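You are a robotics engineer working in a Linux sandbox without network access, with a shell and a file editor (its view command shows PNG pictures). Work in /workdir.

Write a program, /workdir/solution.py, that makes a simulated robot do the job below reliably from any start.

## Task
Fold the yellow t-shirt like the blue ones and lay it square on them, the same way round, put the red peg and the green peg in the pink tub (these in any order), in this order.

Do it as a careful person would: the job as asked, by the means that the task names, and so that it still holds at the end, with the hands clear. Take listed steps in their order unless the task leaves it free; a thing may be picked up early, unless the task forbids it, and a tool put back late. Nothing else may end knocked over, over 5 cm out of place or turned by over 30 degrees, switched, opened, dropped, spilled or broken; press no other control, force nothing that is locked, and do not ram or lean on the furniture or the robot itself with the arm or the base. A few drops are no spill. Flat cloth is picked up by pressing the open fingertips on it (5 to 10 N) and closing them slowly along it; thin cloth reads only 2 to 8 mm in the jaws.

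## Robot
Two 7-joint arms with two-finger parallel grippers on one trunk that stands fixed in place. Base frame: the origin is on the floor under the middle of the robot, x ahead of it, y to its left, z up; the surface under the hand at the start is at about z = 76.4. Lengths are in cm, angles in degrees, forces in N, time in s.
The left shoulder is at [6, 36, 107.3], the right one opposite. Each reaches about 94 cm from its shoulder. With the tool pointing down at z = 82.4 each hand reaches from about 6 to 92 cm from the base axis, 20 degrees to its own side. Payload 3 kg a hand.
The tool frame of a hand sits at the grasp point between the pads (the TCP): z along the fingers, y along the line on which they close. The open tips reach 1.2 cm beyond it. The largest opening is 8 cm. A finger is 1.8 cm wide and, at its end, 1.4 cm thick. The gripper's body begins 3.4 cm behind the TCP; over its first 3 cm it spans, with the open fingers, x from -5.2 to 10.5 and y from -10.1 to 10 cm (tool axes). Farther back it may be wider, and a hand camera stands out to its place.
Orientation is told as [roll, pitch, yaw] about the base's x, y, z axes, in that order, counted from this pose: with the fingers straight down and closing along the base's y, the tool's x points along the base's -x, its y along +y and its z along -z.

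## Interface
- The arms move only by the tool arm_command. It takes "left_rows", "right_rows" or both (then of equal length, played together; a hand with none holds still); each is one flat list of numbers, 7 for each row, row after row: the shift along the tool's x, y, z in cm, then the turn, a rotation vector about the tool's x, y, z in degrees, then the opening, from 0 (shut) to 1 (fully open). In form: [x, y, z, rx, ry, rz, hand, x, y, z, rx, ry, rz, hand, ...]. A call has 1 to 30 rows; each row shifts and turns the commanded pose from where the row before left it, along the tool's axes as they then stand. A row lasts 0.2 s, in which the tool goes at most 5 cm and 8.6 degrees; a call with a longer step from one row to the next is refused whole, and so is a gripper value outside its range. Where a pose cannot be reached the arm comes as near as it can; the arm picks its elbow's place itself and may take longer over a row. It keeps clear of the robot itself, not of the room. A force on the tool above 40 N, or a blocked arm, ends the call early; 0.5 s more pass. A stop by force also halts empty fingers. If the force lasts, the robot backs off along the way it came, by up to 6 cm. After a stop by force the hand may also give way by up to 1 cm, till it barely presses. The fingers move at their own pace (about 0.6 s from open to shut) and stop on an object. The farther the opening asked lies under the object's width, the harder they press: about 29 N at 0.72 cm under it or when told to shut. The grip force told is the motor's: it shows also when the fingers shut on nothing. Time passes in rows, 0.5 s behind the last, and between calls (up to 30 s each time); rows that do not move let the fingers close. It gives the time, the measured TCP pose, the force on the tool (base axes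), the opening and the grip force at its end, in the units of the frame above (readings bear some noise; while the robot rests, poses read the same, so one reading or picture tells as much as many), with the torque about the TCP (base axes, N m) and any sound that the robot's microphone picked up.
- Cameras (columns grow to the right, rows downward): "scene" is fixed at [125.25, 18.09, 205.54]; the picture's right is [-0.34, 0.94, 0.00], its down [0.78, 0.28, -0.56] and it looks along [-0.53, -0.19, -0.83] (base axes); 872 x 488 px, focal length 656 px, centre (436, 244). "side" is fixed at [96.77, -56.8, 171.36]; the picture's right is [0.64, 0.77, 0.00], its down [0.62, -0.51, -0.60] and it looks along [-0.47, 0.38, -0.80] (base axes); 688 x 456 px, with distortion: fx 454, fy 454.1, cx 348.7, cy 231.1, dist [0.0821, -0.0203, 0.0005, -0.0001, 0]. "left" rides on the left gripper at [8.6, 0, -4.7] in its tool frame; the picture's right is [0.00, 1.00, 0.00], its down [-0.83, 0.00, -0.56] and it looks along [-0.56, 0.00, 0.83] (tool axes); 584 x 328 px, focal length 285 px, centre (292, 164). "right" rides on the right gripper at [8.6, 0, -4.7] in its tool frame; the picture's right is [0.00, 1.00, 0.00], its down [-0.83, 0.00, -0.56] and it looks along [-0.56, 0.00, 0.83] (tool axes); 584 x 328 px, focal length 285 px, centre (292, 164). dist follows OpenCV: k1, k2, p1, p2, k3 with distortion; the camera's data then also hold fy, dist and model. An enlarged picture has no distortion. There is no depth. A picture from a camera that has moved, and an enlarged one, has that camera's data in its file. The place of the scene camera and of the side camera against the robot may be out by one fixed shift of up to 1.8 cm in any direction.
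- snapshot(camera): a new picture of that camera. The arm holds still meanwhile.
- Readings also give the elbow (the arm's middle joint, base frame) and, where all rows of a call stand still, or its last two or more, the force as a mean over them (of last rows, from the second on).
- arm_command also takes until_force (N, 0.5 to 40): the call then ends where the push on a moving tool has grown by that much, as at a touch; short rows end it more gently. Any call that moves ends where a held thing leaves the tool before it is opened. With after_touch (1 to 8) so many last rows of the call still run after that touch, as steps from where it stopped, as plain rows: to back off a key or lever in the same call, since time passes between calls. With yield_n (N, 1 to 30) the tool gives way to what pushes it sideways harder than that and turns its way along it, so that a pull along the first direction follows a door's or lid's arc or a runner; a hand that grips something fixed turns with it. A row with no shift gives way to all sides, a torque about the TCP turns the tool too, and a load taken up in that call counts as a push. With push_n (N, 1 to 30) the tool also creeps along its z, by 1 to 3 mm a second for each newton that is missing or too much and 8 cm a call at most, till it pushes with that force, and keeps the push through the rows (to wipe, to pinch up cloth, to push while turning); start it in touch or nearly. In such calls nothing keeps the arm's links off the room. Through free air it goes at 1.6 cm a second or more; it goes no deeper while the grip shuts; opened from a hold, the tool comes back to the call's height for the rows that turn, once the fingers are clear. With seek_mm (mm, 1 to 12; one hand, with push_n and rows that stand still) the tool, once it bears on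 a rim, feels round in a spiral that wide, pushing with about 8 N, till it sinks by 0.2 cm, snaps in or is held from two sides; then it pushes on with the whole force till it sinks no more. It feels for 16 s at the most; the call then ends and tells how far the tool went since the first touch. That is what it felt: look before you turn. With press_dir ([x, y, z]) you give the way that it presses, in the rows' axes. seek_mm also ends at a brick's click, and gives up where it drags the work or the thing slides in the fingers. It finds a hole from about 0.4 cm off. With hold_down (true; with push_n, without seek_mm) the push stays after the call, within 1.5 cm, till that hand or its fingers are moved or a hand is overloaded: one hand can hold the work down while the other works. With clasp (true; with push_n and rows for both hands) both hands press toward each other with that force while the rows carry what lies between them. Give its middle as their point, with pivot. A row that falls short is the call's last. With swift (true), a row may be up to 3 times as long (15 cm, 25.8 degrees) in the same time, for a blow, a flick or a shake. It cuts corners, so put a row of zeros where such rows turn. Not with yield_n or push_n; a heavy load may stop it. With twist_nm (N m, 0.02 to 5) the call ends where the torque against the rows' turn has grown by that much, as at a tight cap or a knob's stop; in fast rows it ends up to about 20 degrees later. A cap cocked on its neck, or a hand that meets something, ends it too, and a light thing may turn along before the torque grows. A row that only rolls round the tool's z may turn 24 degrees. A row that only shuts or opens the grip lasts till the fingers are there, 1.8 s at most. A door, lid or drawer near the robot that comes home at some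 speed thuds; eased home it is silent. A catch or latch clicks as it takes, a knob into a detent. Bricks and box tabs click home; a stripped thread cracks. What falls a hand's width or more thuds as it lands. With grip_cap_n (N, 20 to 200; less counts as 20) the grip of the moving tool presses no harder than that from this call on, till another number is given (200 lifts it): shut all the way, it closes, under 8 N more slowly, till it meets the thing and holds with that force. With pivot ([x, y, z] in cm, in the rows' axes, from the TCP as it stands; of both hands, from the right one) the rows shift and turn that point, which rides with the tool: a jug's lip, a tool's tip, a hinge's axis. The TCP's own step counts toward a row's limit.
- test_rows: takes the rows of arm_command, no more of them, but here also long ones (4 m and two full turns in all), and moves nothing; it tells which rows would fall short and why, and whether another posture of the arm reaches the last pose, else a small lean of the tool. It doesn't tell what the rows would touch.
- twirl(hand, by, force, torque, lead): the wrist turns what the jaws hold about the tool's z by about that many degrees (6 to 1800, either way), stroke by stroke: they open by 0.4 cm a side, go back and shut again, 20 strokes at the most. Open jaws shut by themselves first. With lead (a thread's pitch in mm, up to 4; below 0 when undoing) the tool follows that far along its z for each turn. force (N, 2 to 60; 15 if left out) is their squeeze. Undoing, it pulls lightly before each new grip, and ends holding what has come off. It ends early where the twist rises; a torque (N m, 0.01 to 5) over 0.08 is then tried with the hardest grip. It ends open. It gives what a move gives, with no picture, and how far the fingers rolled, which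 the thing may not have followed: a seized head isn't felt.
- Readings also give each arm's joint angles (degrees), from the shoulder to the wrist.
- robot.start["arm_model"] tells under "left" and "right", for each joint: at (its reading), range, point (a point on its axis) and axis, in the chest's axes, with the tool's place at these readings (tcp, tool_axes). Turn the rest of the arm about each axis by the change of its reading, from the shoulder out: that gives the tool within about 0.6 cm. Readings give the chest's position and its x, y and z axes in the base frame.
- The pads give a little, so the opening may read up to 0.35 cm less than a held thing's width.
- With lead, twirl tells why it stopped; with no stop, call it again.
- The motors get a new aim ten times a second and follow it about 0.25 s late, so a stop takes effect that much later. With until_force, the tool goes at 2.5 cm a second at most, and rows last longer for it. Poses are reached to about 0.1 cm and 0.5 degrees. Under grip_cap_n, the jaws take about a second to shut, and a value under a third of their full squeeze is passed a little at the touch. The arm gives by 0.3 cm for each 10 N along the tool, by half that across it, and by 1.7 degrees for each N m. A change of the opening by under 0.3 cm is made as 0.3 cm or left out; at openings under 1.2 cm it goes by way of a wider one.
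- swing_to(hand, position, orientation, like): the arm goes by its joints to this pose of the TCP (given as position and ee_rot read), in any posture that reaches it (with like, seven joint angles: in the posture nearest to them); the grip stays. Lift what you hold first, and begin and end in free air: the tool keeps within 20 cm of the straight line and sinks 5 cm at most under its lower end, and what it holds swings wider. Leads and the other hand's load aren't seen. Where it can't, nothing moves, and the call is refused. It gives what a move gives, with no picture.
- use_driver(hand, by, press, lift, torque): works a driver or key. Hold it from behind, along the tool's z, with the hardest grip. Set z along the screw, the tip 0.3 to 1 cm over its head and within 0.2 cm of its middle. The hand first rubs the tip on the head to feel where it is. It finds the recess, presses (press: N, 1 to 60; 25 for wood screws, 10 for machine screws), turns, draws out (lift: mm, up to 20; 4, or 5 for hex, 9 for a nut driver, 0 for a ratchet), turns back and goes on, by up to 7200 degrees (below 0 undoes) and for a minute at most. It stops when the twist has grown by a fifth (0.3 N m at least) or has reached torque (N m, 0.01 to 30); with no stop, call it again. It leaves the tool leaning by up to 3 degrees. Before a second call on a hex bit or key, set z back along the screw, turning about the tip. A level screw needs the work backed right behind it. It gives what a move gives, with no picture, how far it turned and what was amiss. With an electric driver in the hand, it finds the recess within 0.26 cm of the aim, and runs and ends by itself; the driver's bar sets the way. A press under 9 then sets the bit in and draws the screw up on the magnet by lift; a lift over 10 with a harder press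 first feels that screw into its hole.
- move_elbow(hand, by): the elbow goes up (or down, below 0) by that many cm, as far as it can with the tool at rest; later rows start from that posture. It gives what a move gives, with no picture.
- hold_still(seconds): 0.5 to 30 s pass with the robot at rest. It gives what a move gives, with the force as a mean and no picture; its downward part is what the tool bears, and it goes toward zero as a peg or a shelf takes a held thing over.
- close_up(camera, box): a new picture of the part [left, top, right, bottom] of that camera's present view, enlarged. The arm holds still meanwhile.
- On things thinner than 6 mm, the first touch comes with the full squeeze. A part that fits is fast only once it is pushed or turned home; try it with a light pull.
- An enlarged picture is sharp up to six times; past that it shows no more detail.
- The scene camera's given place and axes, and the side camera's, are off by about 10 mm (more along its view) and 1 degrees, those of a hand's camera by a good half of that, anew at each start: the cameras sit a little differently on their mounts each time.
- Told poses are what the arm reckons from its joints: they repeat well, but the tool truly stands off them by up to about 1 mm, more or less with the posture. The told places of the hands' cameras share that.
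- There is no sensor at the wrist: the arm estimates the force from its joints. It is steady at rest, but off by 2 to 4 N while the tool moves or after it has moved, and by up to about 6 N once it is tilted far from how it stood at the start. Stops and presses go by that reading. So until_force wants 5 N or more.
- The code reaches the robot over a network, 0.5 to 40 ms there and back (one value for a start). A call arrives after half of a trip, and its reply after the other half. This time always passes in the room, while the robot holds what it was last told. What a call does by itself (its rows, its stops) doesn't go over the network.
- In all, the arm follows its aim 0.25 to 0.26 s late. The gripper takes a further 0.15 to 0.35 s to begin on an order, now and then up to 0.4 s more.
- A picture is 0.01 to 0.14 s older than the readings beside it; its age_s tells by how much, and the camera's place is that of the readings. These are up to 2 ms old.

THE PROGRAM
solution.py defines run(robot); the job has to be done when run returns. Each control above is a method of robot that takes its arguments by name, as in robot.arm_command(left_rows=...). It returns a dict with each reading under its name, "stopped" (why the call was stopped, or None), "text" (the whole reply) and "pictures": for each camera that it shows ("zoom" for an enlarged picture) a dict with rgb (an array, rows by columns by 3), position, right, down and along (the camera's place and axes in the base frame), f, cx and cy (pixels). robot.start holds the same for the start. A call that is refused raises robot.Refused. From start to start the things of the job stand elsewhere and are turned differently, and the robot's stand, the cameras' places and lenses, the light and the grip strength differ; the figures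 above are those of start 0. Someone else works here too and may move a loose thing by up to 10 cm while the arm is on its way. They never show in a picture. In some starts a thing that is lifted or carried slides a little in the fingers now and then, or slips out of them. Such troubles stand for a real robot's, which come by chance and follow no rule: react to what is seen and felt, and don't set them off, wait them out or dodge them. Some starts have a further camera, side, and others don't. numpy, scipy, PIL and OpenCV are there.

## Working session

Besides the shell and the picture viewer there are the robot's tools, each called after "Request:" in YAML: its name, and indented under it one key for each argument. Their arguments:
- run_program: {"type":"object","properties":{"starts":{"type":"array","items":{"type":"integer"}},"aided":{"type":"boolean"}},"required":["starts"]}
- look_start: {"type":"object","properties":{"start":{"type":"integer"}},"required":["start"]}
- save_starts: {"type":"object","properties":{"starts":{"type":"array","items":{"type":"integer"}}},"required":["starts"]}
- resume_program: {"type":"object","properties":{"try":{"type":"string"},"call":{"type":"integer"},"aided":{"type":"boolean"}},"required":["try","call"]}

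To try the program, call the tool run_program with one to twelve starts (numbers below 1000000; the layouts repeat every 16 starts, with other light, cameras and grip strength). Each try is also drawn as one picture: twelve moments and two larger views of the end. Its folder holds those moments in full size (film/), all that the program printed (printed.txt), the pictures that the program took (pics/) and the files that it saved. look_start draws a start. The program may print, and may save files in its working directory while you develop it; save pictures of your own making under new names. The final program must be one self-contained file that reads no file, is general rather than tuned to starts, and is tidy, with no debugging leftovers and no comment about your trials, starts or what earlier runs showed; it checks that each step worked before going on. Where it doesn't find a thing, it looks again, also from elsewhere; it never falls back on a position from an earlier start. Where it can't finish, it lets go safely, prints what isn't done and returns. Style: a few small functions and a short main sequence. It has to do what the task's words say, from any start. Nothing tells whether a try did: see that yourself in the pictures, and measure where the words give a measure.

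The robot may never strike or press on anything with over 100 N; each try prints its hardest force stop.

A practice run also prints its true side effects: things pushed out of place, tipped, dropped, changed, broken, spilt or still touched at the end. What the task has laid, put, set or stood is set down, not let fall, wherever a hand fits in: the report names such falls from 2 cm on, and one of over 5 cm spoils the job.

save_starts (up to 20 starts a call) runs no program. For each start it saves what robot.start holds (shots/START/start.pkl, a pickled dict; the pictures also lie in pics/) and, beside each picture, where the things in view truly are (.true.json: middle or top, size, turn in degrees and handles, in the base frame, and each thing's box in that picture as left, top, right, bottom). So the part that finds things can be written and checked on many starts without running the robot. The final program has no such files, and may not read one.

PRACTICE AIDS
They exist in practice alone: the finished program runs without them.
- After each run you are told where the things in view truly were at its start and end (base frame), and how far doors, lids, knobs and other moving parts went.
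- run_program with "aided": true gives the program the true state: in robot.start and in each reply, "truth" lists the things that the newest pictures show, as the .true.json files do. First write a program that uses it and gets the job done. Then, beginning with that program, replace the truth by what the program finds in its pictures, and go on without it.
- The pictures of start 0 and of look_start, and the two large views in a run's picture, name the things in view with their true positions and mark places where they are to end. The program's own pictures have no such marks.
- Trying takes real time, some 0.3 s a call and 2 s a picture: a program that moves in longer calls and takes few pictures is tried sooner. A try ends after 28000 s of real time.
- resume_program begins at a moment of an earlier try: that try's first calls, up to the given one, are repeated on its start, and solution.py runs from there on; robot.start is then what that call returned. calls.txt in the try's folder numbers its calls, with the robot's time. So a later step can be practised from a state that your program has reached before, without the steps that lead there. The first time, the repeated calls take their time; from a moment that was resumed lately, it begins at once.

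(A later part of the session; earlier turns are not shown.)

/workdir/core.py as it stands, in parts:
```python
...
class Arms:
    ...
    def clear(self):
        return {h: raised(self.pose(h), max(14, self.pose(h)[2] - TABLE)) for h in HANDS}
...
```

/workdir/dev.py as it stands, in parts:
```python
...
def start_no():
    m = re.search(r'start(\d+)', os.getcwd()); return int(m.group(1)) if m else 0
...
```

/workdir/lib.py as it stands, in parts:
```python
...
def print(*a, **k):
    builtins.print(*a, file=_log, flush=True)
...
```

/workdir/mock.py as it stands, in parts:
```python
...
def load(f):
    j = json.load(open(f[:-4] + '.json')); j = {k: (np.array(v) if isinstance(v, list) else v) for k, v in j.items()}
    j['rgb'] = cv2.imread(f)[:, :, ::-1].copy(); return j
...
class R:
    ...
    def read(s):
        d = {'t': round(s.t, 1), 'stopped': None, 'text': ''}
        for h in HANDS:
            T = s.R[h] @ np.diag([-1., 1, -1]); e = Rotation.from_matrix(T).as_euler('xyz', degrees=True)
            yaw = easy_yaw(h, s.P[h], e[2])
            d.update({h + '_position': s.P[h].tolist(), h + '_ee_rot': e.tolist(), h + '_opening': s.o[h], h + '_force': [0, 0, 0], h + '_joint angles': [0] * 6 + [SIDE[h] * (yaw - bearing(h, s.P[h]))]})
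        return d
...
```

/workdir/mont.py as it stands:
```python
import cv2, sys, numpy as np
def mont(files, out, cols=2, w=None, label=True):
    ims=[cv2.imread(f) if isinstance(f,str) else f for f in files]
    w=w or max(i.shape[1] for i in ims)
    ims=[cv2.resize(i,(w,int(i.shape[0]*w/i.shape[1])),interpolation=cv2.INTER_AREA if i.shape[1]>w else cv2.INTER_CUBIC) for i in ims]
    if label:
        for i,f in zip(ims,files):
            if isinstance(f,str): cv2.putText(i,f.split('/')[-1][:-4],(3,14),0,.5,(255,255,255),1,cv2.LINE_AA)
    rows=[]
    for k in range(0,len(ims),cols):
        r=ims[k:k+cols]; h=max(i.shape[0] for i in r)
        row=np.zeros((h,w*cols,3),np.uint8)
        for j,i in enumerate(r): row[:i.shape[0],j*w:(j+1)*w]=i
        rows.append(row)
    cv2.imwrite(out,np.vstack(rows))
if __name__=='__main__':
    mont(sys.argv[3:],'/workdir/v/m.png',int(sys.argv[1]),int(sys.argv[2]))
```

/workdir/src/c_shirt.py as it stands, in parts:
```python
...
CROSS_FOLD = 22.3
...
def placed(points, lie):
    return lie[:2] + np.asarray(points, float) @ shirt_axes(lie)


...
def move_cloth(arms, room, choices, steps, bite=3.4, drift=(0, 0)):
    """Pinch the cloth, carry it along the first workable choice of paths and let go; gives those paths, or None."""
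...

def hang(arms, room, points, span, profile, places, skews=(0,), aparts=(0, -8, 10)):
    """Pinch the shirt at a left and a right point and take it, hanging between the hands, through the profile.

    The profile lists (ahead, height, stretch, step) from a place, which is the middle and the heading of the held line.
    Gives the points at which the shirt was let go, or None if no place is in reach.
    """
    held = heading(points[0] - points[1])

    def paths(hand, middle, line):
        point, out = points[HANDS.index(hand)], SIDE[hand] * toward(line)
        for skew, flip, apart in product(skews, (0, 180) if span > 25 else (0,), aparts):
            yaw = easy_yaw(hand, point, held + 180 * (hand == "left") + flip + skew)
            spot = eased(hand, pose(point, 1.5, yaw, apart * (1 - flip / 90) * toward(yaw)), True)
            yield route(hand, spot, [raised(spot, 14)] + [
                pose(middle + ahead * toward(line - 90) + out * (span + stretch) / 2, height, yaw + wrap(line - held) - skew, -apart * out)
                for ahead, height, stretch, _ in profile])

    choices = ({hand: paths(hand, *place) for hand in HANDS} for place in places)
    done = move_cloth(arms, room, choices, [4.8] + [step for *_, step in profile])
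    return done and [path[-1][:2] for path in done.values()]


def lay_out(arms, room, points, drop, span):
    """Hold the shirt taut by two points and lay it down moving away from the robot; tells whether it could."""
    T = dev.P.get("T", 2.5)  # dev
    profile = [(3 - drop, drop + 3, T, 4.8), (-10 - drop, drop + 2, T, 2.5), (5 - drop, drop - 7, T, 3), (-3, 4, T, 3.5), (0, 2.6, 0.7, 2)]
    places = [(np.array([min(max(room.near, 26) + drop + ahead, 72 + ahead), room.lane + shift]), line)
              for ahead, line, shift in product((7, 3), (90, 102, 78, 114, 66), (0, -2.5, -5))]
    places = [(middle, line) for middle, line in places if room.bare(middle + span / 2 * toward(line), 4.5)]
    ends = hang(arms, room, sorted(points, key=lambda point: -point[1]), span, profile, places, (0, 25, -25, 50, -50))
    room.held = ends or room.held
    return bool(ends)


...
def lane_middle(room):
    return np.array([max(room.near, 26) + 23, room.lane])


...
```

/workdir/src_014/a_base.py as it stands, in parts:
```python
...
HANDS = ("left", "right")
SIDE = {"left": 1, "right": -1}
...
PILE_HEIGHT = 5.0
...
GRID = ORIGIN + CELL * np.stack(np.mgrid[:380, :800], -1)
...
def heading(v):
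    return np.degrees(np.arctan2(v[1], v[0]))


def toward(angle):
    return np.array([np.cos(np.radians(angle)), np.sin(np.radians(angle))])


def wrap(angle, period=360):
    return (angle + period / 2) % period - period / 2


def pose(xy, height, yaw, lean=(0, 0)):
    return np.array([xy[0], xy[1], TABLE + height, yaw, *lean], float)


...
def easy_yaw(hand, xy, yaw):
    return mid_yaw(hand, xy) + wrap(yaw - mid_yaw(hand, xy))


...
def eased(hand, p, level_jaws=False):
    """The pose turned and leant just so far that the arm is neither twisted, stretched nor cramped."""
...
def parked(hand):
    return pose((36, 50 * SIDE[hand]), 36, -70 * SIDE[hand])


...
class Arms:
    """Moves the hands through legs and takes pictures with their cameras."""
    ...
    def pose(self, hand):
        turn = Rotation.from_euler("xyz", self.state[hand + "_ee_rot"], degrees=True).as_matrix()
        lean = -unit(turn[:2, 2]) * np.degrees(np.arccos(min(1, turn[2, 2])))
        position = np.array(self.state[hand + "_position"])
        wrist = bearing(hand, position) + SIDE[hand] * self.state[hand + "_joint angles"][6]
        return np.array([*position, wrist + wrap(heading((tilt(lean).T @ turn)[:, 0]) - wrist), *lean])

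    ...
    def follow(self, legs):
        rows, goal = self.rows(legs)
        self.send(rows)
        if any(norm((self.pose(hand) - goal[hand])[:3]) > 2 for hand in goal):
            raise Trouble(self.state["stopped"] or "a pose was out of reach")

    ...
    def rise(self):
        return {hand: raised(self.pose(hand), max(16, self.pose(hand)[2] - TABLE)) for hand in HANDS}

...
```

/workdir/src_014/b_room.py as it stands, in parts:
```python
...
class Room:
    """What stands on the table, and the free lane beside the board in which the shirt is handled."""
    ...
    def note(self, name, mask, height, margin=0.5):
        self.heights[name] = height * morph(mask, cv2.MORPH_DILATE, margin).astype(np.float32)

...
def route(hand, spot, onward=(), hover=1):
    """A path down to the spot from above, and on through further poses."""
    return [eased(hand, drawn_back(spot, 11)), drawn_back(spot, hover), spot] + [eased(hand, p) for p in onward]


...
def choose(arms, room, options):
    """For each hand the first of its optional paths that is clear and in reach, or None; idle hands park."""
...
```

```bash
cd /workdir; cat dev.py build.py x2.py big.py sheet.py; ls runs; ls runs/017_start9
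```

```text
"""Practice harness: logs calls and the truth, saves debug pictures."""
import glob, os, re, time, builtins, json, cv2, numpy as np
np.set_printoptions(precision=1, suppress=True)
T0 = time.time()
LIMIT = 2400
def log(*a, **k):
    with open('log.txt', 'a') as f: builtins.print(*a, file=f)
def start_no():
    m = re.search(r'start(\d+)', os.getcwd()); return int(m.group(1)) if m else 0
def late(): return time.time() - T0 > LIMIT
count = [0]
def save(name, rgb):
    count[0] += 1; log(f'   [d{count[0]:02d}_{name}]'); cv2.imwrite(f'd{count[0]:02d}_{name}.png', np.ascontiguousarray(rgb[:, :, ::-1]))
def cell(xy): return np.round((np.asarray(xy) - (10, -110)) / .25).astype(int)
def show(name, rgb, mask=None, polys=(), pts=(), whole=False):
    im = rgb.copy()
    np.savez_compressed(f'm{count[0] + 1:02d}_{name}.npz', mask=mask)
    cv2.imwrite(f'p{count[0] + 1:02d}_{name}.png', rgb[:, :, ::-1])
    cv2.drawContours(im, cv2.findContours(mask.astype(np.uint8), 0, 1)[0], -1, (0, 255, 0), 1)
    for p in polys: cv2.polylines(im, [cell(p)[:, ::-1].astype(np.int32)], True, (0, 0, 255), 1)
    for p in pts: cv2.circle(im, tuple(int(v) for v in cell(p[:2])[::-1]), 3, (255, 0, 0), -1)
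    if not whole and mask.any():
        lo, hi = np.argwhere(mask).min(0), np.argwhere(mask).max(0); r, c = (lo + hi) // 2
        k = 2 if max(hi - lo) < 105 else 1
        im = np.pad(im, ((150, 150), (150, 150), (0, 0)))[r + 150 - 110 // k:r + 150 + 110 // k, c + 150 - 130 // k:c + 150 + 130 // k]
        im = cv2.resize(im, (260, 220), interpolation=cv2.INTER_CUBIC)
    save(name, im)
def scene(arms): arms.robot.snapshot(camera='scene')
class Late(Exception): pass
class Spy:
    def __init__(s, robot):
        s.r = robot; s.start = robot.start; s.Refused = robot.Refused; s.n = 0; s.truth = robot.start.get('truth')
    def __getattr__(s, name):
        def call(**kw):
            if os.path.exists('/workdir/STOP'): raise Late()
            r = getattr(s.r, name)(**kw); s.n += 1
            if name in ('snapshot', 'close_up'):
                s.truth = r.get('truth') or s.truth
                y = [t for t in r.get('truth') or [] if t['name'] == 'yellow t-shirt']
                log(f'#{s.n} {name} {kw}', *([y[0]['own_corners'], y[0]['neck'], y[0]['lies_open'], y[0]['top_z']] if y else []))
                if r.get('truth'): json.dump(r['truth'], open(f'truth{s.n:03d}.json', 'w'))
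            elif name == 'test_rows':
                if 'short' in r['text']: log(f'#{s.n} test', r['text'][:170].replace('\n', ' '))
            elif 't' in r:
                hs = [h for h in ('left', 'right') if h + '_rows' in kw or kw.get('hand') == h]
                log(f"#{s.n} t={r['t']} real {time.time() - T0:.0f}", *[f"{h[0]}{len(kw.get(h + '_rows', [])) // 7}: {np.array(r[h+'_position'])} {np.round(r[h+'_ee_rot'])} F{np.array(r[h+'_force'])} o{r[h+'_opening']}" for h in hs], {k: v for k, v in kw.items() if 'rows' not in k} or '', r['stopped'] or '', *[l for l in re.sub(r'(left|right) joints allow[^]]*]', '', r['text']).split('\n') if (':' not in l[:24] or 'sound' in l or 'short' in l) and l.strip() and 'joints allow' not in l])
            return r
        return call
why = []
def restore(S, robot, run):
    """Arms and Room for a resumed try."""
    import pickle, ast
    arms = S['Arms'](robot); k = start_no(); text = open(f'/workdir/runs/{run}_start{k}/log.txt').read()
    for hand, m in zip(('left', 'right'), re.findall(r'calib (\[.*?\])', text)): arms.mount[hand] = np.array(ast.literal_eval(m))
    f = f'/workdir/cache/room{k}.pkl'
    if not os.path.exists(f):
        S['calibrate'] = lambda *a: None
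        pickle.dump(S['survey'](arms).__dict__, open(f, 'wb'))
    room = S['Room'](); room.__dict__.update(pickle.load(open(f, 'rb'))); room.held = []
    return arms, room
def zoom(arms, name, xyz, cams=('scene', 'side'), half=34):
    for cam in cams:
        if cam == 'side' and not glob.glob(f'/workdir/runs/*_start{start_no()}/pics/000_side.png'): continue
        if cam not in CAMS: CAMS[cam] = arms.robot.snapshot(camera=cam)['pictures'][cam]
        p = CAMS[cam]; r = np.array(xyz) - p['position']; z = r @ p['along']; u, v = p['cx'] + p['f'] * (r @ p['right']) / z, p['cy'] + p['f'] * (r @ p['down']) / z
        w = half * p['f'] / z; H, W = p['rgb'].shape[:2]
        u, v = np.clip(u, w, W - w), np.clip(v, .8 * w, H - .8 * w)
        im = arms.robot.close_up(camera=cam, box=[int(u - w), int(v - .8 * w), int(u + w), int(v + .8 * w)])['pictures']['zoom']['rgb']
        count[0] += 1; cv2.imwrite(f'z{count[0]:02d}_{name}_{cam}.png', im[:, :, ::-1])
CAMS = {}
P = {}
def next_params():
    q = json.load(open('/workdir/queue.json')); P.update(q.pop(0)); json.dump(q, open('/workdir/queue.json', 'w')); log('PARAMS', P)
import sys, glob, re
src = ''.join(open(f).read() for f in sorted(glob.glob('/workdir/src/[a-z]_*.py')))
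if len(sys.argv) > 1 and sys.argv[1] == 'final':
    src = ''.join(l for l in src.splitlines(True) if not l.rstrip().endswith('# dev'))
    assert 'dev.' not in src
elif len(sys.argv) > 1:
    src += '\n\n' + open(sys.argv[1]).read()
open('/workdir/solution.py', 'w').write(src); compile(src, 'solution.py', 'exec'); print(len(src.splitlines()), 'lines')
def run(robot):
    robot = dev.Spy(robot); dev.next_params()
    arms, room = dev.restore(globals(), robot, '014')
    fold_onto_pile(arms, room, *fold_sides(arms, room, *spread(arms, room, lane_middle(room))))
import sys,glob,cv2,numpy as np,re
from mont import mont
# big.py RUN cols k:n,n k:n ...  (raw plan views, 2x)
run,cols=sys.argv[1],int(sys.argv[2]); ims=[]
for a in sys.argv[3:]:
    k,ns=a.split(':')
    for n in ns.split(','):
        d=glob.glob(f'runs/{run}_start{k}')[0]
        fs=glob.glob(f'{d}/p{int(n):02d}_*.png') if n.isdigit() else sorted(glob.glob(f'{d}/p*_{n}.png'))[-1:]
        for f in fs:
            m=np.load(f.replace('/p','/m').replace('.png','.npz'))['mask']
            im=cv2.imread(f); lo,hi=np.argwhere(m).min(0),np.argwhere(m).max(0); r,c=(lo+hi)//2+150
            z=2 if max(hi-lo)>125 else 3
            im=np.pad(im,((150,150),(150,150),(0,0)))[r-168//z:r+168//z,c-204//z:c+204//z]
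            im=np.clip(im*(170/np.percentile(im[...,2],60)),0,255).astype(np.uint8)
            im=cv2.resize(im,None,fx=z,fy=z,interpolation=cv2.INTER_CUBIC); cv2.putText(im,f'{k} '+f.split('/p')[-1][:-4],(3,16),0,.6,(255,255,255),2); ims.append(im)
mont(ims,'v/m.png',cols,408)
import sys, glob, cv2, re, os, numpy as np
from mont import mont
# sheet.py RUN width cols [starts|all] [pattern] ; drops repeats of the same look
run, w, cols = sys.argv[1], int(sys.argv[2]), int(sys.argv[3])
want = sys.argv[4].split(',') if len(sys.argv) > 4 and sys.argv[4] != 'all' else None
pat = sys.argv[5] if len(sys.argv) > 5 else '.'
ims = []
for d in sorted(glob.glob(f'/workdir/runs/{run}_*'), key=lambda d: int(re.search(r'start(\d+)', d).group(1))):
    k = re.search(r'start(\d+)', d).group(1); last = None
    if want and k not in want: continue
    for f in sorted(glob.glob(d + '/d[0-9]*.png'), key=lambda f: int(re.search(r'/d(\d+)_', f).group(1))):
        if not re.search(pat, f.split('/')[-1]): continue
        raw = os.path.getsize(d + '/p' + f.split('/')[-1][1:])
        if raw == last: ims.pop()
        last = raw
        im = cv2.imread(f); im = cv2.resize(im, (w, im.shape[0] * w // im.shape[1]), interpolation=cv2.INTER_AREA)
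        t = k + ' ' + f.split('/')[-1][1:-4]
        cv2.putText(im, t, (2, 12), 0, .45, (0, 0, 0), 3, cv2.LINE_AA); cv2.putText(im, t, (2, 12), 0, .45, (255, 255, 255), 1, cv2.LINE_AA); ims.append(im)
mont(ims, '/workdir/v/m.png', cols, w)
002_start0
003_start0
003_start1
003_start4
003_start7
004_start1
004_start2
004_start3
004_start4
005_start0
005_start1
005_start12
005_start13
005_start14
005_start2
005_start3
005_start4
005_start5
005_start6
005_start7
005_start9
006_start3
007_start0
007_start1
007_start2
007_start3
007_start4
007_start5
007_start6
007_start7
007_start8
007_start9
008_start3
009_start7
010_start7
011_start7
012_start3
013_start0
013_start1
013_start10
013_start12
013_start13
013_start14
013_start2
013_start3
013_start4
013_start5
013_start6
013_start7
014_start0
014_start1
014_start11
014_start12
014_start13
014_start15
014_start2
014_start3
014_start5
014_start7
014_start8
014_start9
015_start15
016_start9
017_start9
calls.txt
d01_first.png
d02_strip.png
film
film.png
log.txt
m01_first.npz
m02_strip.npz
p01_first.png
p02_strip.png
pics
printed.txt
solution.py
```

```bash
cd /workdir; python3 big.py 017 2 9:1,2; cat runs/017_start9/log.txt | cut -c1-260
```

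```text
PARAMS {'T': 2.5}
#1 t=200.7 real 7 l16: [ 36.1  49.8 112.4] [  0.   0. -70.] F[-0.1  0.  -1.4] o7.97 r16: [ 43.8  -0.4 126.2] [ -0.  29. 180.] F[ 0.2 -0.3 -0.4] o7.99  
#2 snapshot {'camera': 'right'}
   sides [(0.86, [63.7, 22.8, 89.2, 1.0], 0.8, True), (0.73, [47.7, 19.9, 113.3, -1.0], 4.5, False)]
   [d01_first]
   plan (0, 0) [('l', [54.0, 19.0, 78.0, -91.0, 0.0, 0.0], [50.0, 20.0, 79.0, -120.0, 0.0, 0.0]), ('r', [53.0, -17.0, 78.0, 89.0, 0.0, 0.0], [32.0, -12.0, 79.0, 60.0, -0.0, -0.0])]
#4 t=206.1 real 21 l17: [53.6 18.6 79. ] [ -0.  -0. -91.] F[-1.4 -0.5  0.8] o3.43 r17: [ 53.1 -17.4  79. ] [ 0.  0. 89.] F[-0.1 -1.2  0.9] o3.38  
#5 t=213.6 real 75 l17: [53.6 18.7 77.9] [  0.  -0. -91.] F[-1.3  0.1  7.4] o0.32 r17: [ 53.2 -17.4  77.9] [ 0.  0. 89.] F[-0.8 -1.3  7.2] o0.38 {'push_n': 8} 
#6 t=220.2 real 127 l30: [63.4 13.7 90.4] [  -0.   -0. -120.] F[-1.6 -2.6 -0.6] o0.32 r30: [ 44.  -19.7  90.5] [ 0. -0. 60.] F[ 1.4 -0.4  1.6] o0.35  
#7 t=223.1 real 147 l11: [50.1 20.4 78.7] [  -0.   -0. -120.] F[0.1 0.3 0.7] o0.32 r11: [ 31.6 -11.6  78.8] [ 0. -0. 60.] F[-0.3 -2.2  0.8] o0.35  
#8 snapshot {'camera': 'scene'}
#9 t=224.2 real 156 l1: [50.1 20.4 78.7] [  -0.   -0. -120.] F[0.2 0.5 0.5] o3.21 r1: [ 31.6 -11.6  78.8] [ 0. -0. 60.] F[-0.4 -2.1  0.5] o3.16  
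#10 t=227.5 real 166 l13: [ 36.9  39.7 113.1] [   0.   29. -173.] F[-0.3  0.4 -1.3] o7.97 r13: [ 35.9 -49.9 112.4] [-0.  0. 70.] F[-0.3  0.2  0.1] o7.99  
#11 snapshot {'camera': 'left'}
#12 t=231.4 real 172 l16: [ 36.   50.  112.5] [  0.   0. -70.] F[-0.5 -2.  -1.1] o7.97 r16: [ 43.7  -0.3 126.1] [  0.  29. 180.] F[ 0.4 -2.9  0.6] o7.99  
#13 snapshot {'camera': 'right'}
   strip [47.5  1.9] 58.97293472290038 44.252723693847656 17.76539421081543 0.8845924950574697 pile [39.4 40.4] 1.5481576919555664 21.19505500793457 18.040800094604492
   [d02_strip]
#14 test right hand would fall short: row 6, 7, 8, 9 (row 6: joint 1 at its end (1 is at the shoulder); short by 23.1 cm and 33.0 degrees; another posture of the arm reaches the l
#15 test right hand would fall short: row 6, 7, 8, 9 (row 6: joint 1 at its end (1 is at the shoulder); short by 22.9 cm and 33.0 degrees; another posture of the arm reaches the l
#16 test right hand would fall short: row 6, 7, 8, 9 (row 6: joint 1 at its end (1 is at the shoulder); short by 23.1 cm and 33.0 degrees; another posture of the arm reaches the l
#17 test right hand would fall short: row 6, 7, 8, 9 (row 6: joint 1 at its end (1 is at the shoulder); short by 22.0 cm and 32.0 degrees; another posture of the arm reaches the l
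#18 test right hand would fall short: row 6, 8 (row 6: the arm would meet the other arm; short by 13.2 cm and 19.0 degrees; another posture of the arm reaches the last pose)
#19 test right hand would fall short: row 6, 7, 8, 9 (row 6: joint 1 at its end (1 is at the shoulder); short by 23.1 cm and 33.0 degrees; another posture of the arm reaches the l
#20 test left hand would fall short: row 3 (row 3: the arm would meet the other arm; short by 8.0 cm and 0.0 degrees; another posture of the arm reaches the last pose)
#21 test right hand would fall short: row 6 (row 6: the arm would meet the other arm; short by 12.3 cm and 18.0 degrees; another posture of the arm reaches the last pose)
#22 test right hand would fall short: row 6, 8, 9 (row 6: the arm would meet the other arm; short by 13.3 cm and 19.0 degrees; another posture of the arm reaches the last pose)
#23 test right hand would fall short: row 6, 7, 8, 9 (row 6: joint 1 at its end (1 is at the shoulder); short by 23.1 cm and 33.0 degrees; another posture of the arm reaches the l
#24 test right hand would fall short: row 6, 7, 8, 9 (row 6: joint 1 at its end (1 is at the shoulder); short by 24.0 cm and 36.0 degrees; no clear posture reaches the last pose f
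   plan (2, 2) [('l', [42.0, 5.0, 78.0, -31.0, 16.0, -10.0], [29.0, 47.0, 84.0, -88.0, -3.0, -21.0]), ('r', [53.0, -2.0, 78.0, 149.0, -16.0, 10.0], [29.0, 34.0, 84.0, 92.0, -1.0, 19.0])]
#26 t=235.2 real 225 l15: [41.5  5.2 78.9] [ -0. -19. -31.] F[-0.3 -0.3  0.1] o3.4 r15: [53.4 -1.7 78.9] [ -0. -19. 149.] F[ 1.2 -1.3  1. ] o3.35  
#27 t=242.7 real 279 l17: [41.9  5.  78.2] [  0. -19. -31.] F[1.4 1.3 7.3] o0.22 r17: [53.1 -1.4 78.2] [ -0. -19. 149.] F[ 0.3 -0.1  6.7] o0.49 {'push_n': 8} 
#28 t=248.8 real 326 l30: [44.2 24.4 97.9] [ -0. -17. -57.] F[-1.4 -0.1 -1.1] o0.22 r30: [49.9 16.2 98.6] [ -1. -17. 121.] F[ 0.7 -0.9 -0.3] o0.46   left hand out of reach, approached as far as the arm can: row 11 (row 11: the arm would meet the other arm; sho
```

View /workdir/v/m.png

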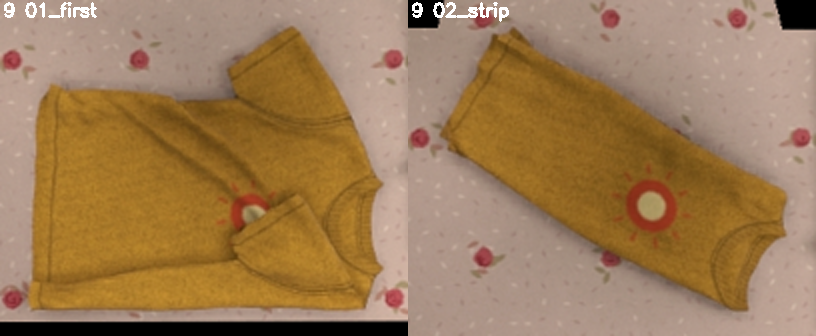

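View /workdir/runs/017_start9/film.png

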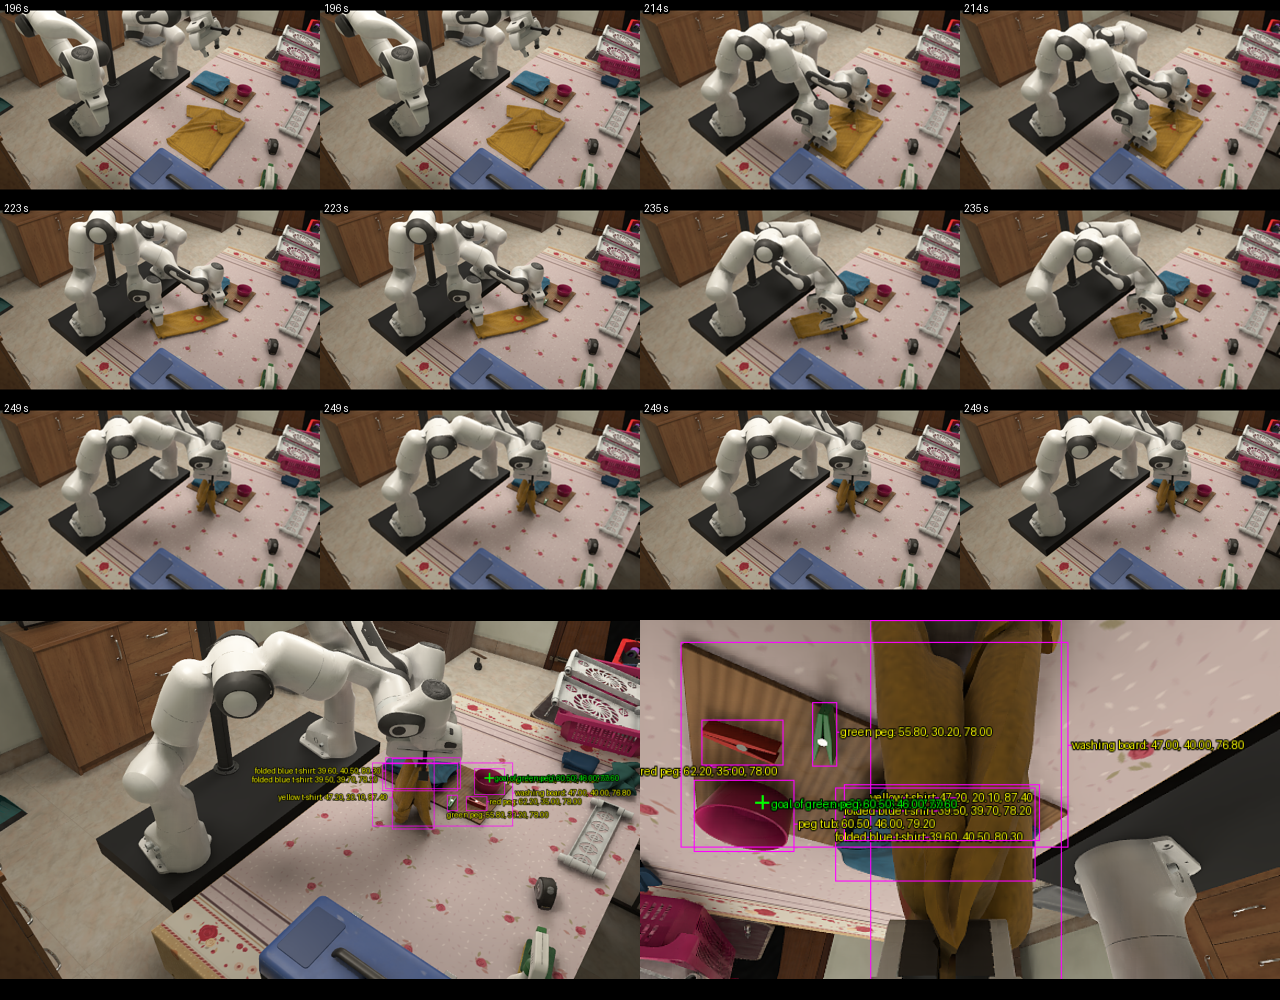

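```bash
cd /workdir; python3 - <<'E'
import pickle
s=pickle.load(open('shots/0/start.pkl','rb'))
for h in ('left','right'): print(h,[j['range'] for j in s['arm_model'][h]['joints']] if 'joints' in s['arm_model'][h] else s['arm_model'][h])
E
grep -h "^room" runs/01[34]_*/log.txt | cut -c1-110 | sort -u; ls cache; cat mock.py | head -40
```

```text
left {'at': [13.66, 18.54, 7.02, 90.91, -2.35, 70.71, 21.03], 'range': [[-164.0, 164.0], [-99.0, 99.0], [-164.0, 164.0], [6.0, 174.0], [-164.0, 164.0], [-33.0, 179.0], [-209.0, 119.0]], 'point': [[6.0, 36.0, 0.0], [6.0, 36.0, 0.0], [15.76, 33.63, 29.96], [23.07, 30.82, 27.36], [59.54, 17.11, 22.44], [59.54, 17.11, 22.44], [67.75, 13.94, 11.74]], 'axis': [[0.0, 0.0, -1.0], [0.2361, 0.9717, 0.0], [-0.3089, 0.0751, -0.9481], [0.347, 0.9371, -0.0389], [-0.8805, 0.3397, 0.3306], [0.3599, 0.933, -0.0002], [0.0002, 0.0001, 1.0]], 'slides': [False, False, False, False, False, False, False], 'tcp': [67.75, 13.94, 1.74], 'tool_axes': [[-1.0, 0.0012, 0.0002], [0.0012, 1.0, -0.0001], [-0.0002, -0.0001, -1.0]]}
right {'at': [2.05, -18.13, 0.58, 134.26, 0.16, 64.01, 2.58], 'range': [[-164.0, 164.0], [-99.0, 99.0], [-164.0, 164.0], [6.0, 174.0], [-164.0, 164.0], [-33.0, 179.0], [-209.0, 119.0]], 'point': [[6.0, -36.0, 0.0], [6.0, -36.0, 0.0], [-3.82, -36.35, 30.03], [4.01, -35.99, 32.6], [42.08, -34.29, 23.09], [42.08, -34.29, 23.09], [50.84, -33.91, 12.37]], 'axis': [[0.0, 0.0, 1.0], [-0.0357, 0.9994, 0.0], [-0.3109, -0.0111, 0.9504], [-0.0453, 0.999, -0.0031], [0.8969, 0.0393, -0.4404], [-0.0441, 0.999, -0.0006], [-0.0025, -0.0007, -1.0]], 'slides': [False, False, False, False, False, False, False], 'tcp': [50.82, -33.92, 2.37], 'tool_axes': [[-1.0, 0.001, 0.0025], [0.001, 1.0, -0.0007], [-0.0025, -0.0007, -1.0]]}
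room [39.2  0.6] 24.25 -12.0 -73.0 -36.6 ['pile', 'red peg', 'green peg', 'tub', 'board', 'tall']
room [39.2 40.2] 24.25 27.75 -33.5 -0.25 ['pile', 'red peg', 'green peg', 'tub', 'board', 'tall']
room [39.2 40.2] 24.75 27.75 -33.75 -0.25 ['pile', 'red peg', 'green peg', 'tub', 'board', 'tall']
room [39.4 10.9] 24.25 -3.25 -63.25 -29.6 ['pile', 'red peg', 'green peg', 'tub', 'board', 'tall']
room [39.4 39.5] 23.25 27.75 -33.25 -0.25 ['pile', 'red peg', 'green peg', 'tub', 'board', 'tall']
room [39.5 10.9] 24.0 -3.25 -63.5 -29.6 ['pile', 'red peg', 'green peg', 'tub', 'board', 'tall']
room [39.5 40.7] 24.25 27.75 -33.25 -0.25 ['pile', 'red peg', 'green peg', 'tub', 'board', 'tall']
room [39.9  0.3] 24.25 -12.25 -73.25 -36.8 ['pile', 'red peg', 'green peg', 'tub', 'board', 'tall']
room [43.8 35.6] 29.5 20.5 -38.25 -6.75 ['pile', 'red peg', 'green peg', 'tub', 'board', 'tall']
room [43.8 35.6] 29.5 22.0 21.75 -2.5 ['pile', 'red peg', 'green peg', 'tub', 'board', 'tall']
room [43.8 36.7] 29.0 24.0 -38.5 -4.0 ['pile', 'red peg', 'tub', 'green peg', 'board', 'tall']
room [43.9 36.5] 29.0 24.0 -38.25 -4.0 ['pile', 'red peg', 'tub', 'green peg', 'board', 'tall']
room [44.  36.9] 29.25 23.75 -38.0 -4.25 ['pile', 'red peg', 'green peg', 'tub', 'board', 'tall']
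room [49.  30.4] 34.25 18.25 -43.75 -9.75 ['pile', 'green peg', 'tub', 'red peg', 'board', 'tall']
room [49.  30.5] 34.0 18.0 -43.75 -10.0 ['pile', 'red peg', 'green peg', 'tub', 'board', 'tall']
room [49.3 37.2] 33.5 25.25 -33.5 -2.0 ['pile', 'red peg', 'green peg', 'tub', 'board', 'tall']
room [49.5 40.8] 34.5 28.0 -33.5 0.0 ['pile', 'red peg', 'green peg', 'tub', 'board', 'tall']
room [54.  36.2] 39.0 24.0 -38.25 -4.0 ['pile', 'red peg', 'tub', 'board', 'tall']
room [54.6 35.5] 38.5 22.75 -38.5 -5.25 ['pile', 'red peg', 'green peg', 'tub', 'board', 'tall']
room [54.9 27.2] 38.25 15.25 -48.5 -12.75 ['pile', 'red peg', 'green peg', 'tub', 'board', 'tall']
room [54.9 27.2] 38.25 15.5 -48.25 -12.5 ['pile', 'red peg', 'tub', 'green peg', 'board', 'tall']
room [58.3 29.2] 44.25 17.75 -43.5 -10.25 ['pile', 'red peg', 'green peg', 'tub', 'board', 'tall']
room [58.3 29.2] 44.5 17.75 -43.75 -10.25 ['pile', 'red peg', 'tub', 'board', 'tall']
room15.pkl
room9.pkl
import sys, os, json, glob, shutil
sys.path.insert(0, '/workdir'); shutil.rmtree('/tmp/mock', ignore_errors=True); os.makedirs('/tmp/mock'); os.chdir('/tmp/mock')
from solution import *
import solution as S
def load(f):
    j = json.load(open(f[:-4] + '.json')); j = {k: (np.array(v) if isinstance(v, list) else v) for k, v in j.items()}
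    j['rgb'] = cv2.imread(f)[:, :, ::-1].copy(); return j
K = sys.argv[1]
base = plan_view(load(glob.glob(f'/workdir/runs/005_start{K}/pics/003_right.png')[0]), 0.5)
seen = morph(base.any(axis=2), cv2.MORPH_ERODE, 4); heap = yellow(base); base[~seen] = np.median(base[seen], 0)
empty = base.copy(); empty[morph(heap, cv2.MORPH_DILATE, 1)] = np.median(base[seen], 0)
pile = centre(blue(base)); lane = pile[1] - (41 if pile[1] > 15 else 38); X = max(pile[0] - 16, 26)
def draw(poly, lie, pr=False):
    im = empty.copy(); cell = lambda p: np.round((p - ORIGIN) / CELL).astype(np.int32)[..., ::-1]
    cv2.fillPoly(im, [cell(placed(poly, lie))], (150, 110, 30))
    if pr: cv2.circle(im, tuple(int(v) for v in cell(placed(PRINT, lie))), 11, (150, 45, 25), 4)
    return im
half = lambda u: np.column_stack([np.maximum(RIM[:, 0], -u), RIM[:, 1]])
strip = np.column_stack([np.clip(RIM[:, 0], -9.2, 9.2), RIM[:, 1]]); packet = np.column_stack([strip[:, 0], np.minimum(strip[:, 1], 22)])
diag = np.array([(-25.3, 11.4), (-14.1, 4.6), (-5.2, 0), (0, 1.7), (5.2, 0), (14.1, 4.6), (25.3, 11.4), (20.8, 19.8), (16.6, 18.7), (15.5, 41)])
STATES = [base, draw([(-25, 0), (-10, 8), (25, 0), (0, -9)], np.array([X + 13, lane - 1, 0, 1])),
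          draw(diag, np.array([X + 10, lane + 12, 144, 1])), draw(half(13), np.array([X + 28.5, lane + 21, 90, 1])), draw(half(13), np.array([X + 28.5, lane + 21, 90, 1]), True),
          draw(half(9.2), np.array([X + 28.5, lane + 21, 90, 1])), draw(strip, np.array([X + 28.5, lane + 21, 90, 1])), draw(packet, np.array([X + 28.5, lane + 21, 90, 1])),
          draw(packet, np.array([pile[0] + 11, pile[1], 0, 1]), True)]
class R:
    class Refused(Exception): pass
    def __init__(s):
        s.P = {'left': np.array([67.75, 13.92, 109.03]), 'right': np.array([50.8, -33.92, 109.67])}; s.R = {h: np.diag([-1., 1, -1]) for h in HANDS}
        s.o = {h: 8. for h in HANDS}; s.t = 0; s.k = 0; s.start = s.read()
    def read(s):
        d = {'t': round(s.t, 1), 'stopped': None, 'text': ''}
        for h in HANDS:
            T = s.R[h] @ np.diag([-1., 1, -1]); e = Rotation.from_matrix(T).as_euler('xyz', degrees=True)
            yaw = easy_yaw(h, s.P[h], e[2])
            d.update({h + '_position': s.P[h].tolist(), h + '_ee_rot': e.tolist(), h + '_opening': s.o[h], h + '_force': [0, 0, 0], h + '_joint angles': [0] * 6 + [SIDE[h] * (yaw - bearing(h, s.P[h]))]})
        return d
    def arm_command(s, **kw):
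        released = False
        for h in HANDS:
            rows = np.reshape(kw.get(h + '_rows', []), (-1, 7)); assert len(rows) <= 30
```

```bash
cd /workdir; python3 - <<'E'
import re
f='src/c_shirt.py'; s=open(f).read()
a=s.index('def hang('); b=s.index('def lay_out(')
s=s[:a]+'''def hang(arms, room, points, span, profile, places, lift=14, skews=(0,), aparts=((0, 0), (-8, -8), (10, 10))):
    """Pinch the shirt at a left and a right point and take it, hanging between the hands, through the profile.

    The profile lists (ahead, height, stretch, step) from a place, which is the middle and the heading of the held line.
    The hands may lean apart, by one angle for the pinch and by another in the air.
    Gives the points at which the shirt was let go, or None if no place is in reach.
    """
    held = heading(points[0] - points[1])

    def paths(hand, middle, line):
        point = points[HANDS.index(hand)]
        first = [*np.mean(points, axis=0), 0, lift, norm(points[0] - points[1]), 0]
        rest = [[*(middle + ahead * toward(line - 90)), wrap(line - held), height, span + stretch, 1] for ahead, height, stretch, _ in profile]
        stations = [*np.linspace(first, rest[0], 5), *rest[1:]]
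        for skew, flip, (apart, in_air) in product(skews, (0, 180) if span > 25 else (0,), aparts):
            yaw = easy_yaw(hand, point, held + 180 * (hand == "left") + flip + skew)
            spot = eased(hand, pose(point, 1.5, yaw, apart * (1 - flip / 90) * toward(yaw)), True)
            onward = []
            for x, y, turn, height, width, share in stations:
                out = SIDE[hand] * toward(held + turn)
                onward.append(pose((x, y) + out * width / 2, height, yaw + turn - skew * share, -in_air * out))
            yield route(hand, spot, onward)

    choices = ({hand: paths(hand, *place) for hand in HANDS} for place in places)
    done = move_cloth(arms, room, choices, [4.8] * 4 + [step for *_, step in profile])
    return done and [path[-1][:2] for path in done.values()]


'''+s[b:]
s=s.replace("span, profile, places, (0, 25, -25, 50, -50))","span, profile, places, skews=(0, 25, -25, 50, -50))")
open(f,'w').write(s)
E
cat > x3.py <<'E'
def run(robot):
    robot = dev.Spy(robot); arms = Arms(robot); k = dev.start_no()
    B = {0:(62,29,8),1:(52,38,11),2:(52,35,0),3:(57,30,0),4:(57,40,0),5:(47,40,0),6:(52,36,0),7:(47,0,0),8:(57,38,0),9:(47,40,0),10:(47,40,0),11:(62,37,0),12:(67,30,0),13:(47,10,0),14:(47,0,0),15:(62,35,0)}[k % 16]
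    room = Room(); room.pile = np.array(B[:2]) - 7.5 * toward(B[2]); facing = B[2]
    room.note("pile", (abs(GRID - room.pile) < (11.5, 9.5)).all(-1), 5.3)
    room.note("tub", norm(GRID - B[:2] - (13.5, 6), axis=-1) < 5, 5)
    room.note("tall", (GRID[..., 0] > B[0] + 8) & (GRID[..., 1] < B[1] - 73.5), 22, 1.5)
    room.near, room.left, right = B[0] - 23, B[1] - 12.3, B[1] - 73.5
    room.lane = min(max(room.left - np.clip(27 + room.left / 5, 24.5, 28), right + 31.5), room.left - 24.5)
    arms.follow([arms.rise(), {hand: parked(hand) for hand in HANDS}])
    out = []
    log = dev.log; dev.log = lambda *a: out.append(' '.join(map(str, a)))
    globals()['move_cloth'] = lambda arms, room, choices, steps: next(filter(None, (choose(arms, room, o) for o in choices)), None)
    def why():
        t = ' '.join(out); out.clear()
        return sorted(set(re.findall(r'(left|right) hand would[^(]*\((row \d+: [^;(]*)', t)))[:3] or t[-150:]
    import re
    for sign in (1, -1):
        for off in (10, 30, 45):
            line = 90 - sign * off; collar = line if sign > 0 else line - 180
            lie = np.array([*(lane_middle(room) + (6, 21 * sign)), 90 * sign, sign])
            points = sorted(placed([(10, 4.2), (10, 40.3)], lie), key=lambda p: -p[1])
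            profile = [(5.5, 38.5, 2.5, 4.8), (-0.5, 37.5, 2.5, 2), (22, 20, 2.5, 2.5), (2, 3.8, 2.5, 2), (0, 2.6, 0.7, 1.5)]
            res = []
            for ahead in (0, 4, -4):
                if hang(arms, room, points, 36.1, profile, [(lane_middle(room) + (ahead, 0) - 9.2 * toward(line - 90), line)]): res.append(ahead)
            log(f'sign {sign} off {off} U-fold at {res}', why() if not res else ''); out.clear()
            for ahead in (0, 5):
                points = placed([(side * 7, 0) for side in (1, -1)], np.array([*(lane_middle(room) + (ahead, 0)), collar, 1]))
                top = PILE_HEIGHT + CROSS_FOLD
                profile = [(CROSS_FOLD - 4, top + 4, 0.8, 3), (CROSS_FOLD, top + 1.5, 0.8, 0.8), (2.5, PILE_HEIGHT + 4.2, 0.8, 2), (0, PILE_HEIGHT + 3, 0.3, 1)]
                place = (room.pile - (CROSS_FOLD / 2 - 0.5) * toward(facing), facing + 90)
                res = [ap for ap in ((12, 12), (19, 19), (19, 28)) if hang(arms, room, points, 14, profile, [place], lift=top + 2, aparts=[ap])]
                log(f'     ahead {ahead} pile', res, why() if len(res) < 2 else ''); out.clear()
E
python3 build.py x3.py
```

```text
931 lines
```

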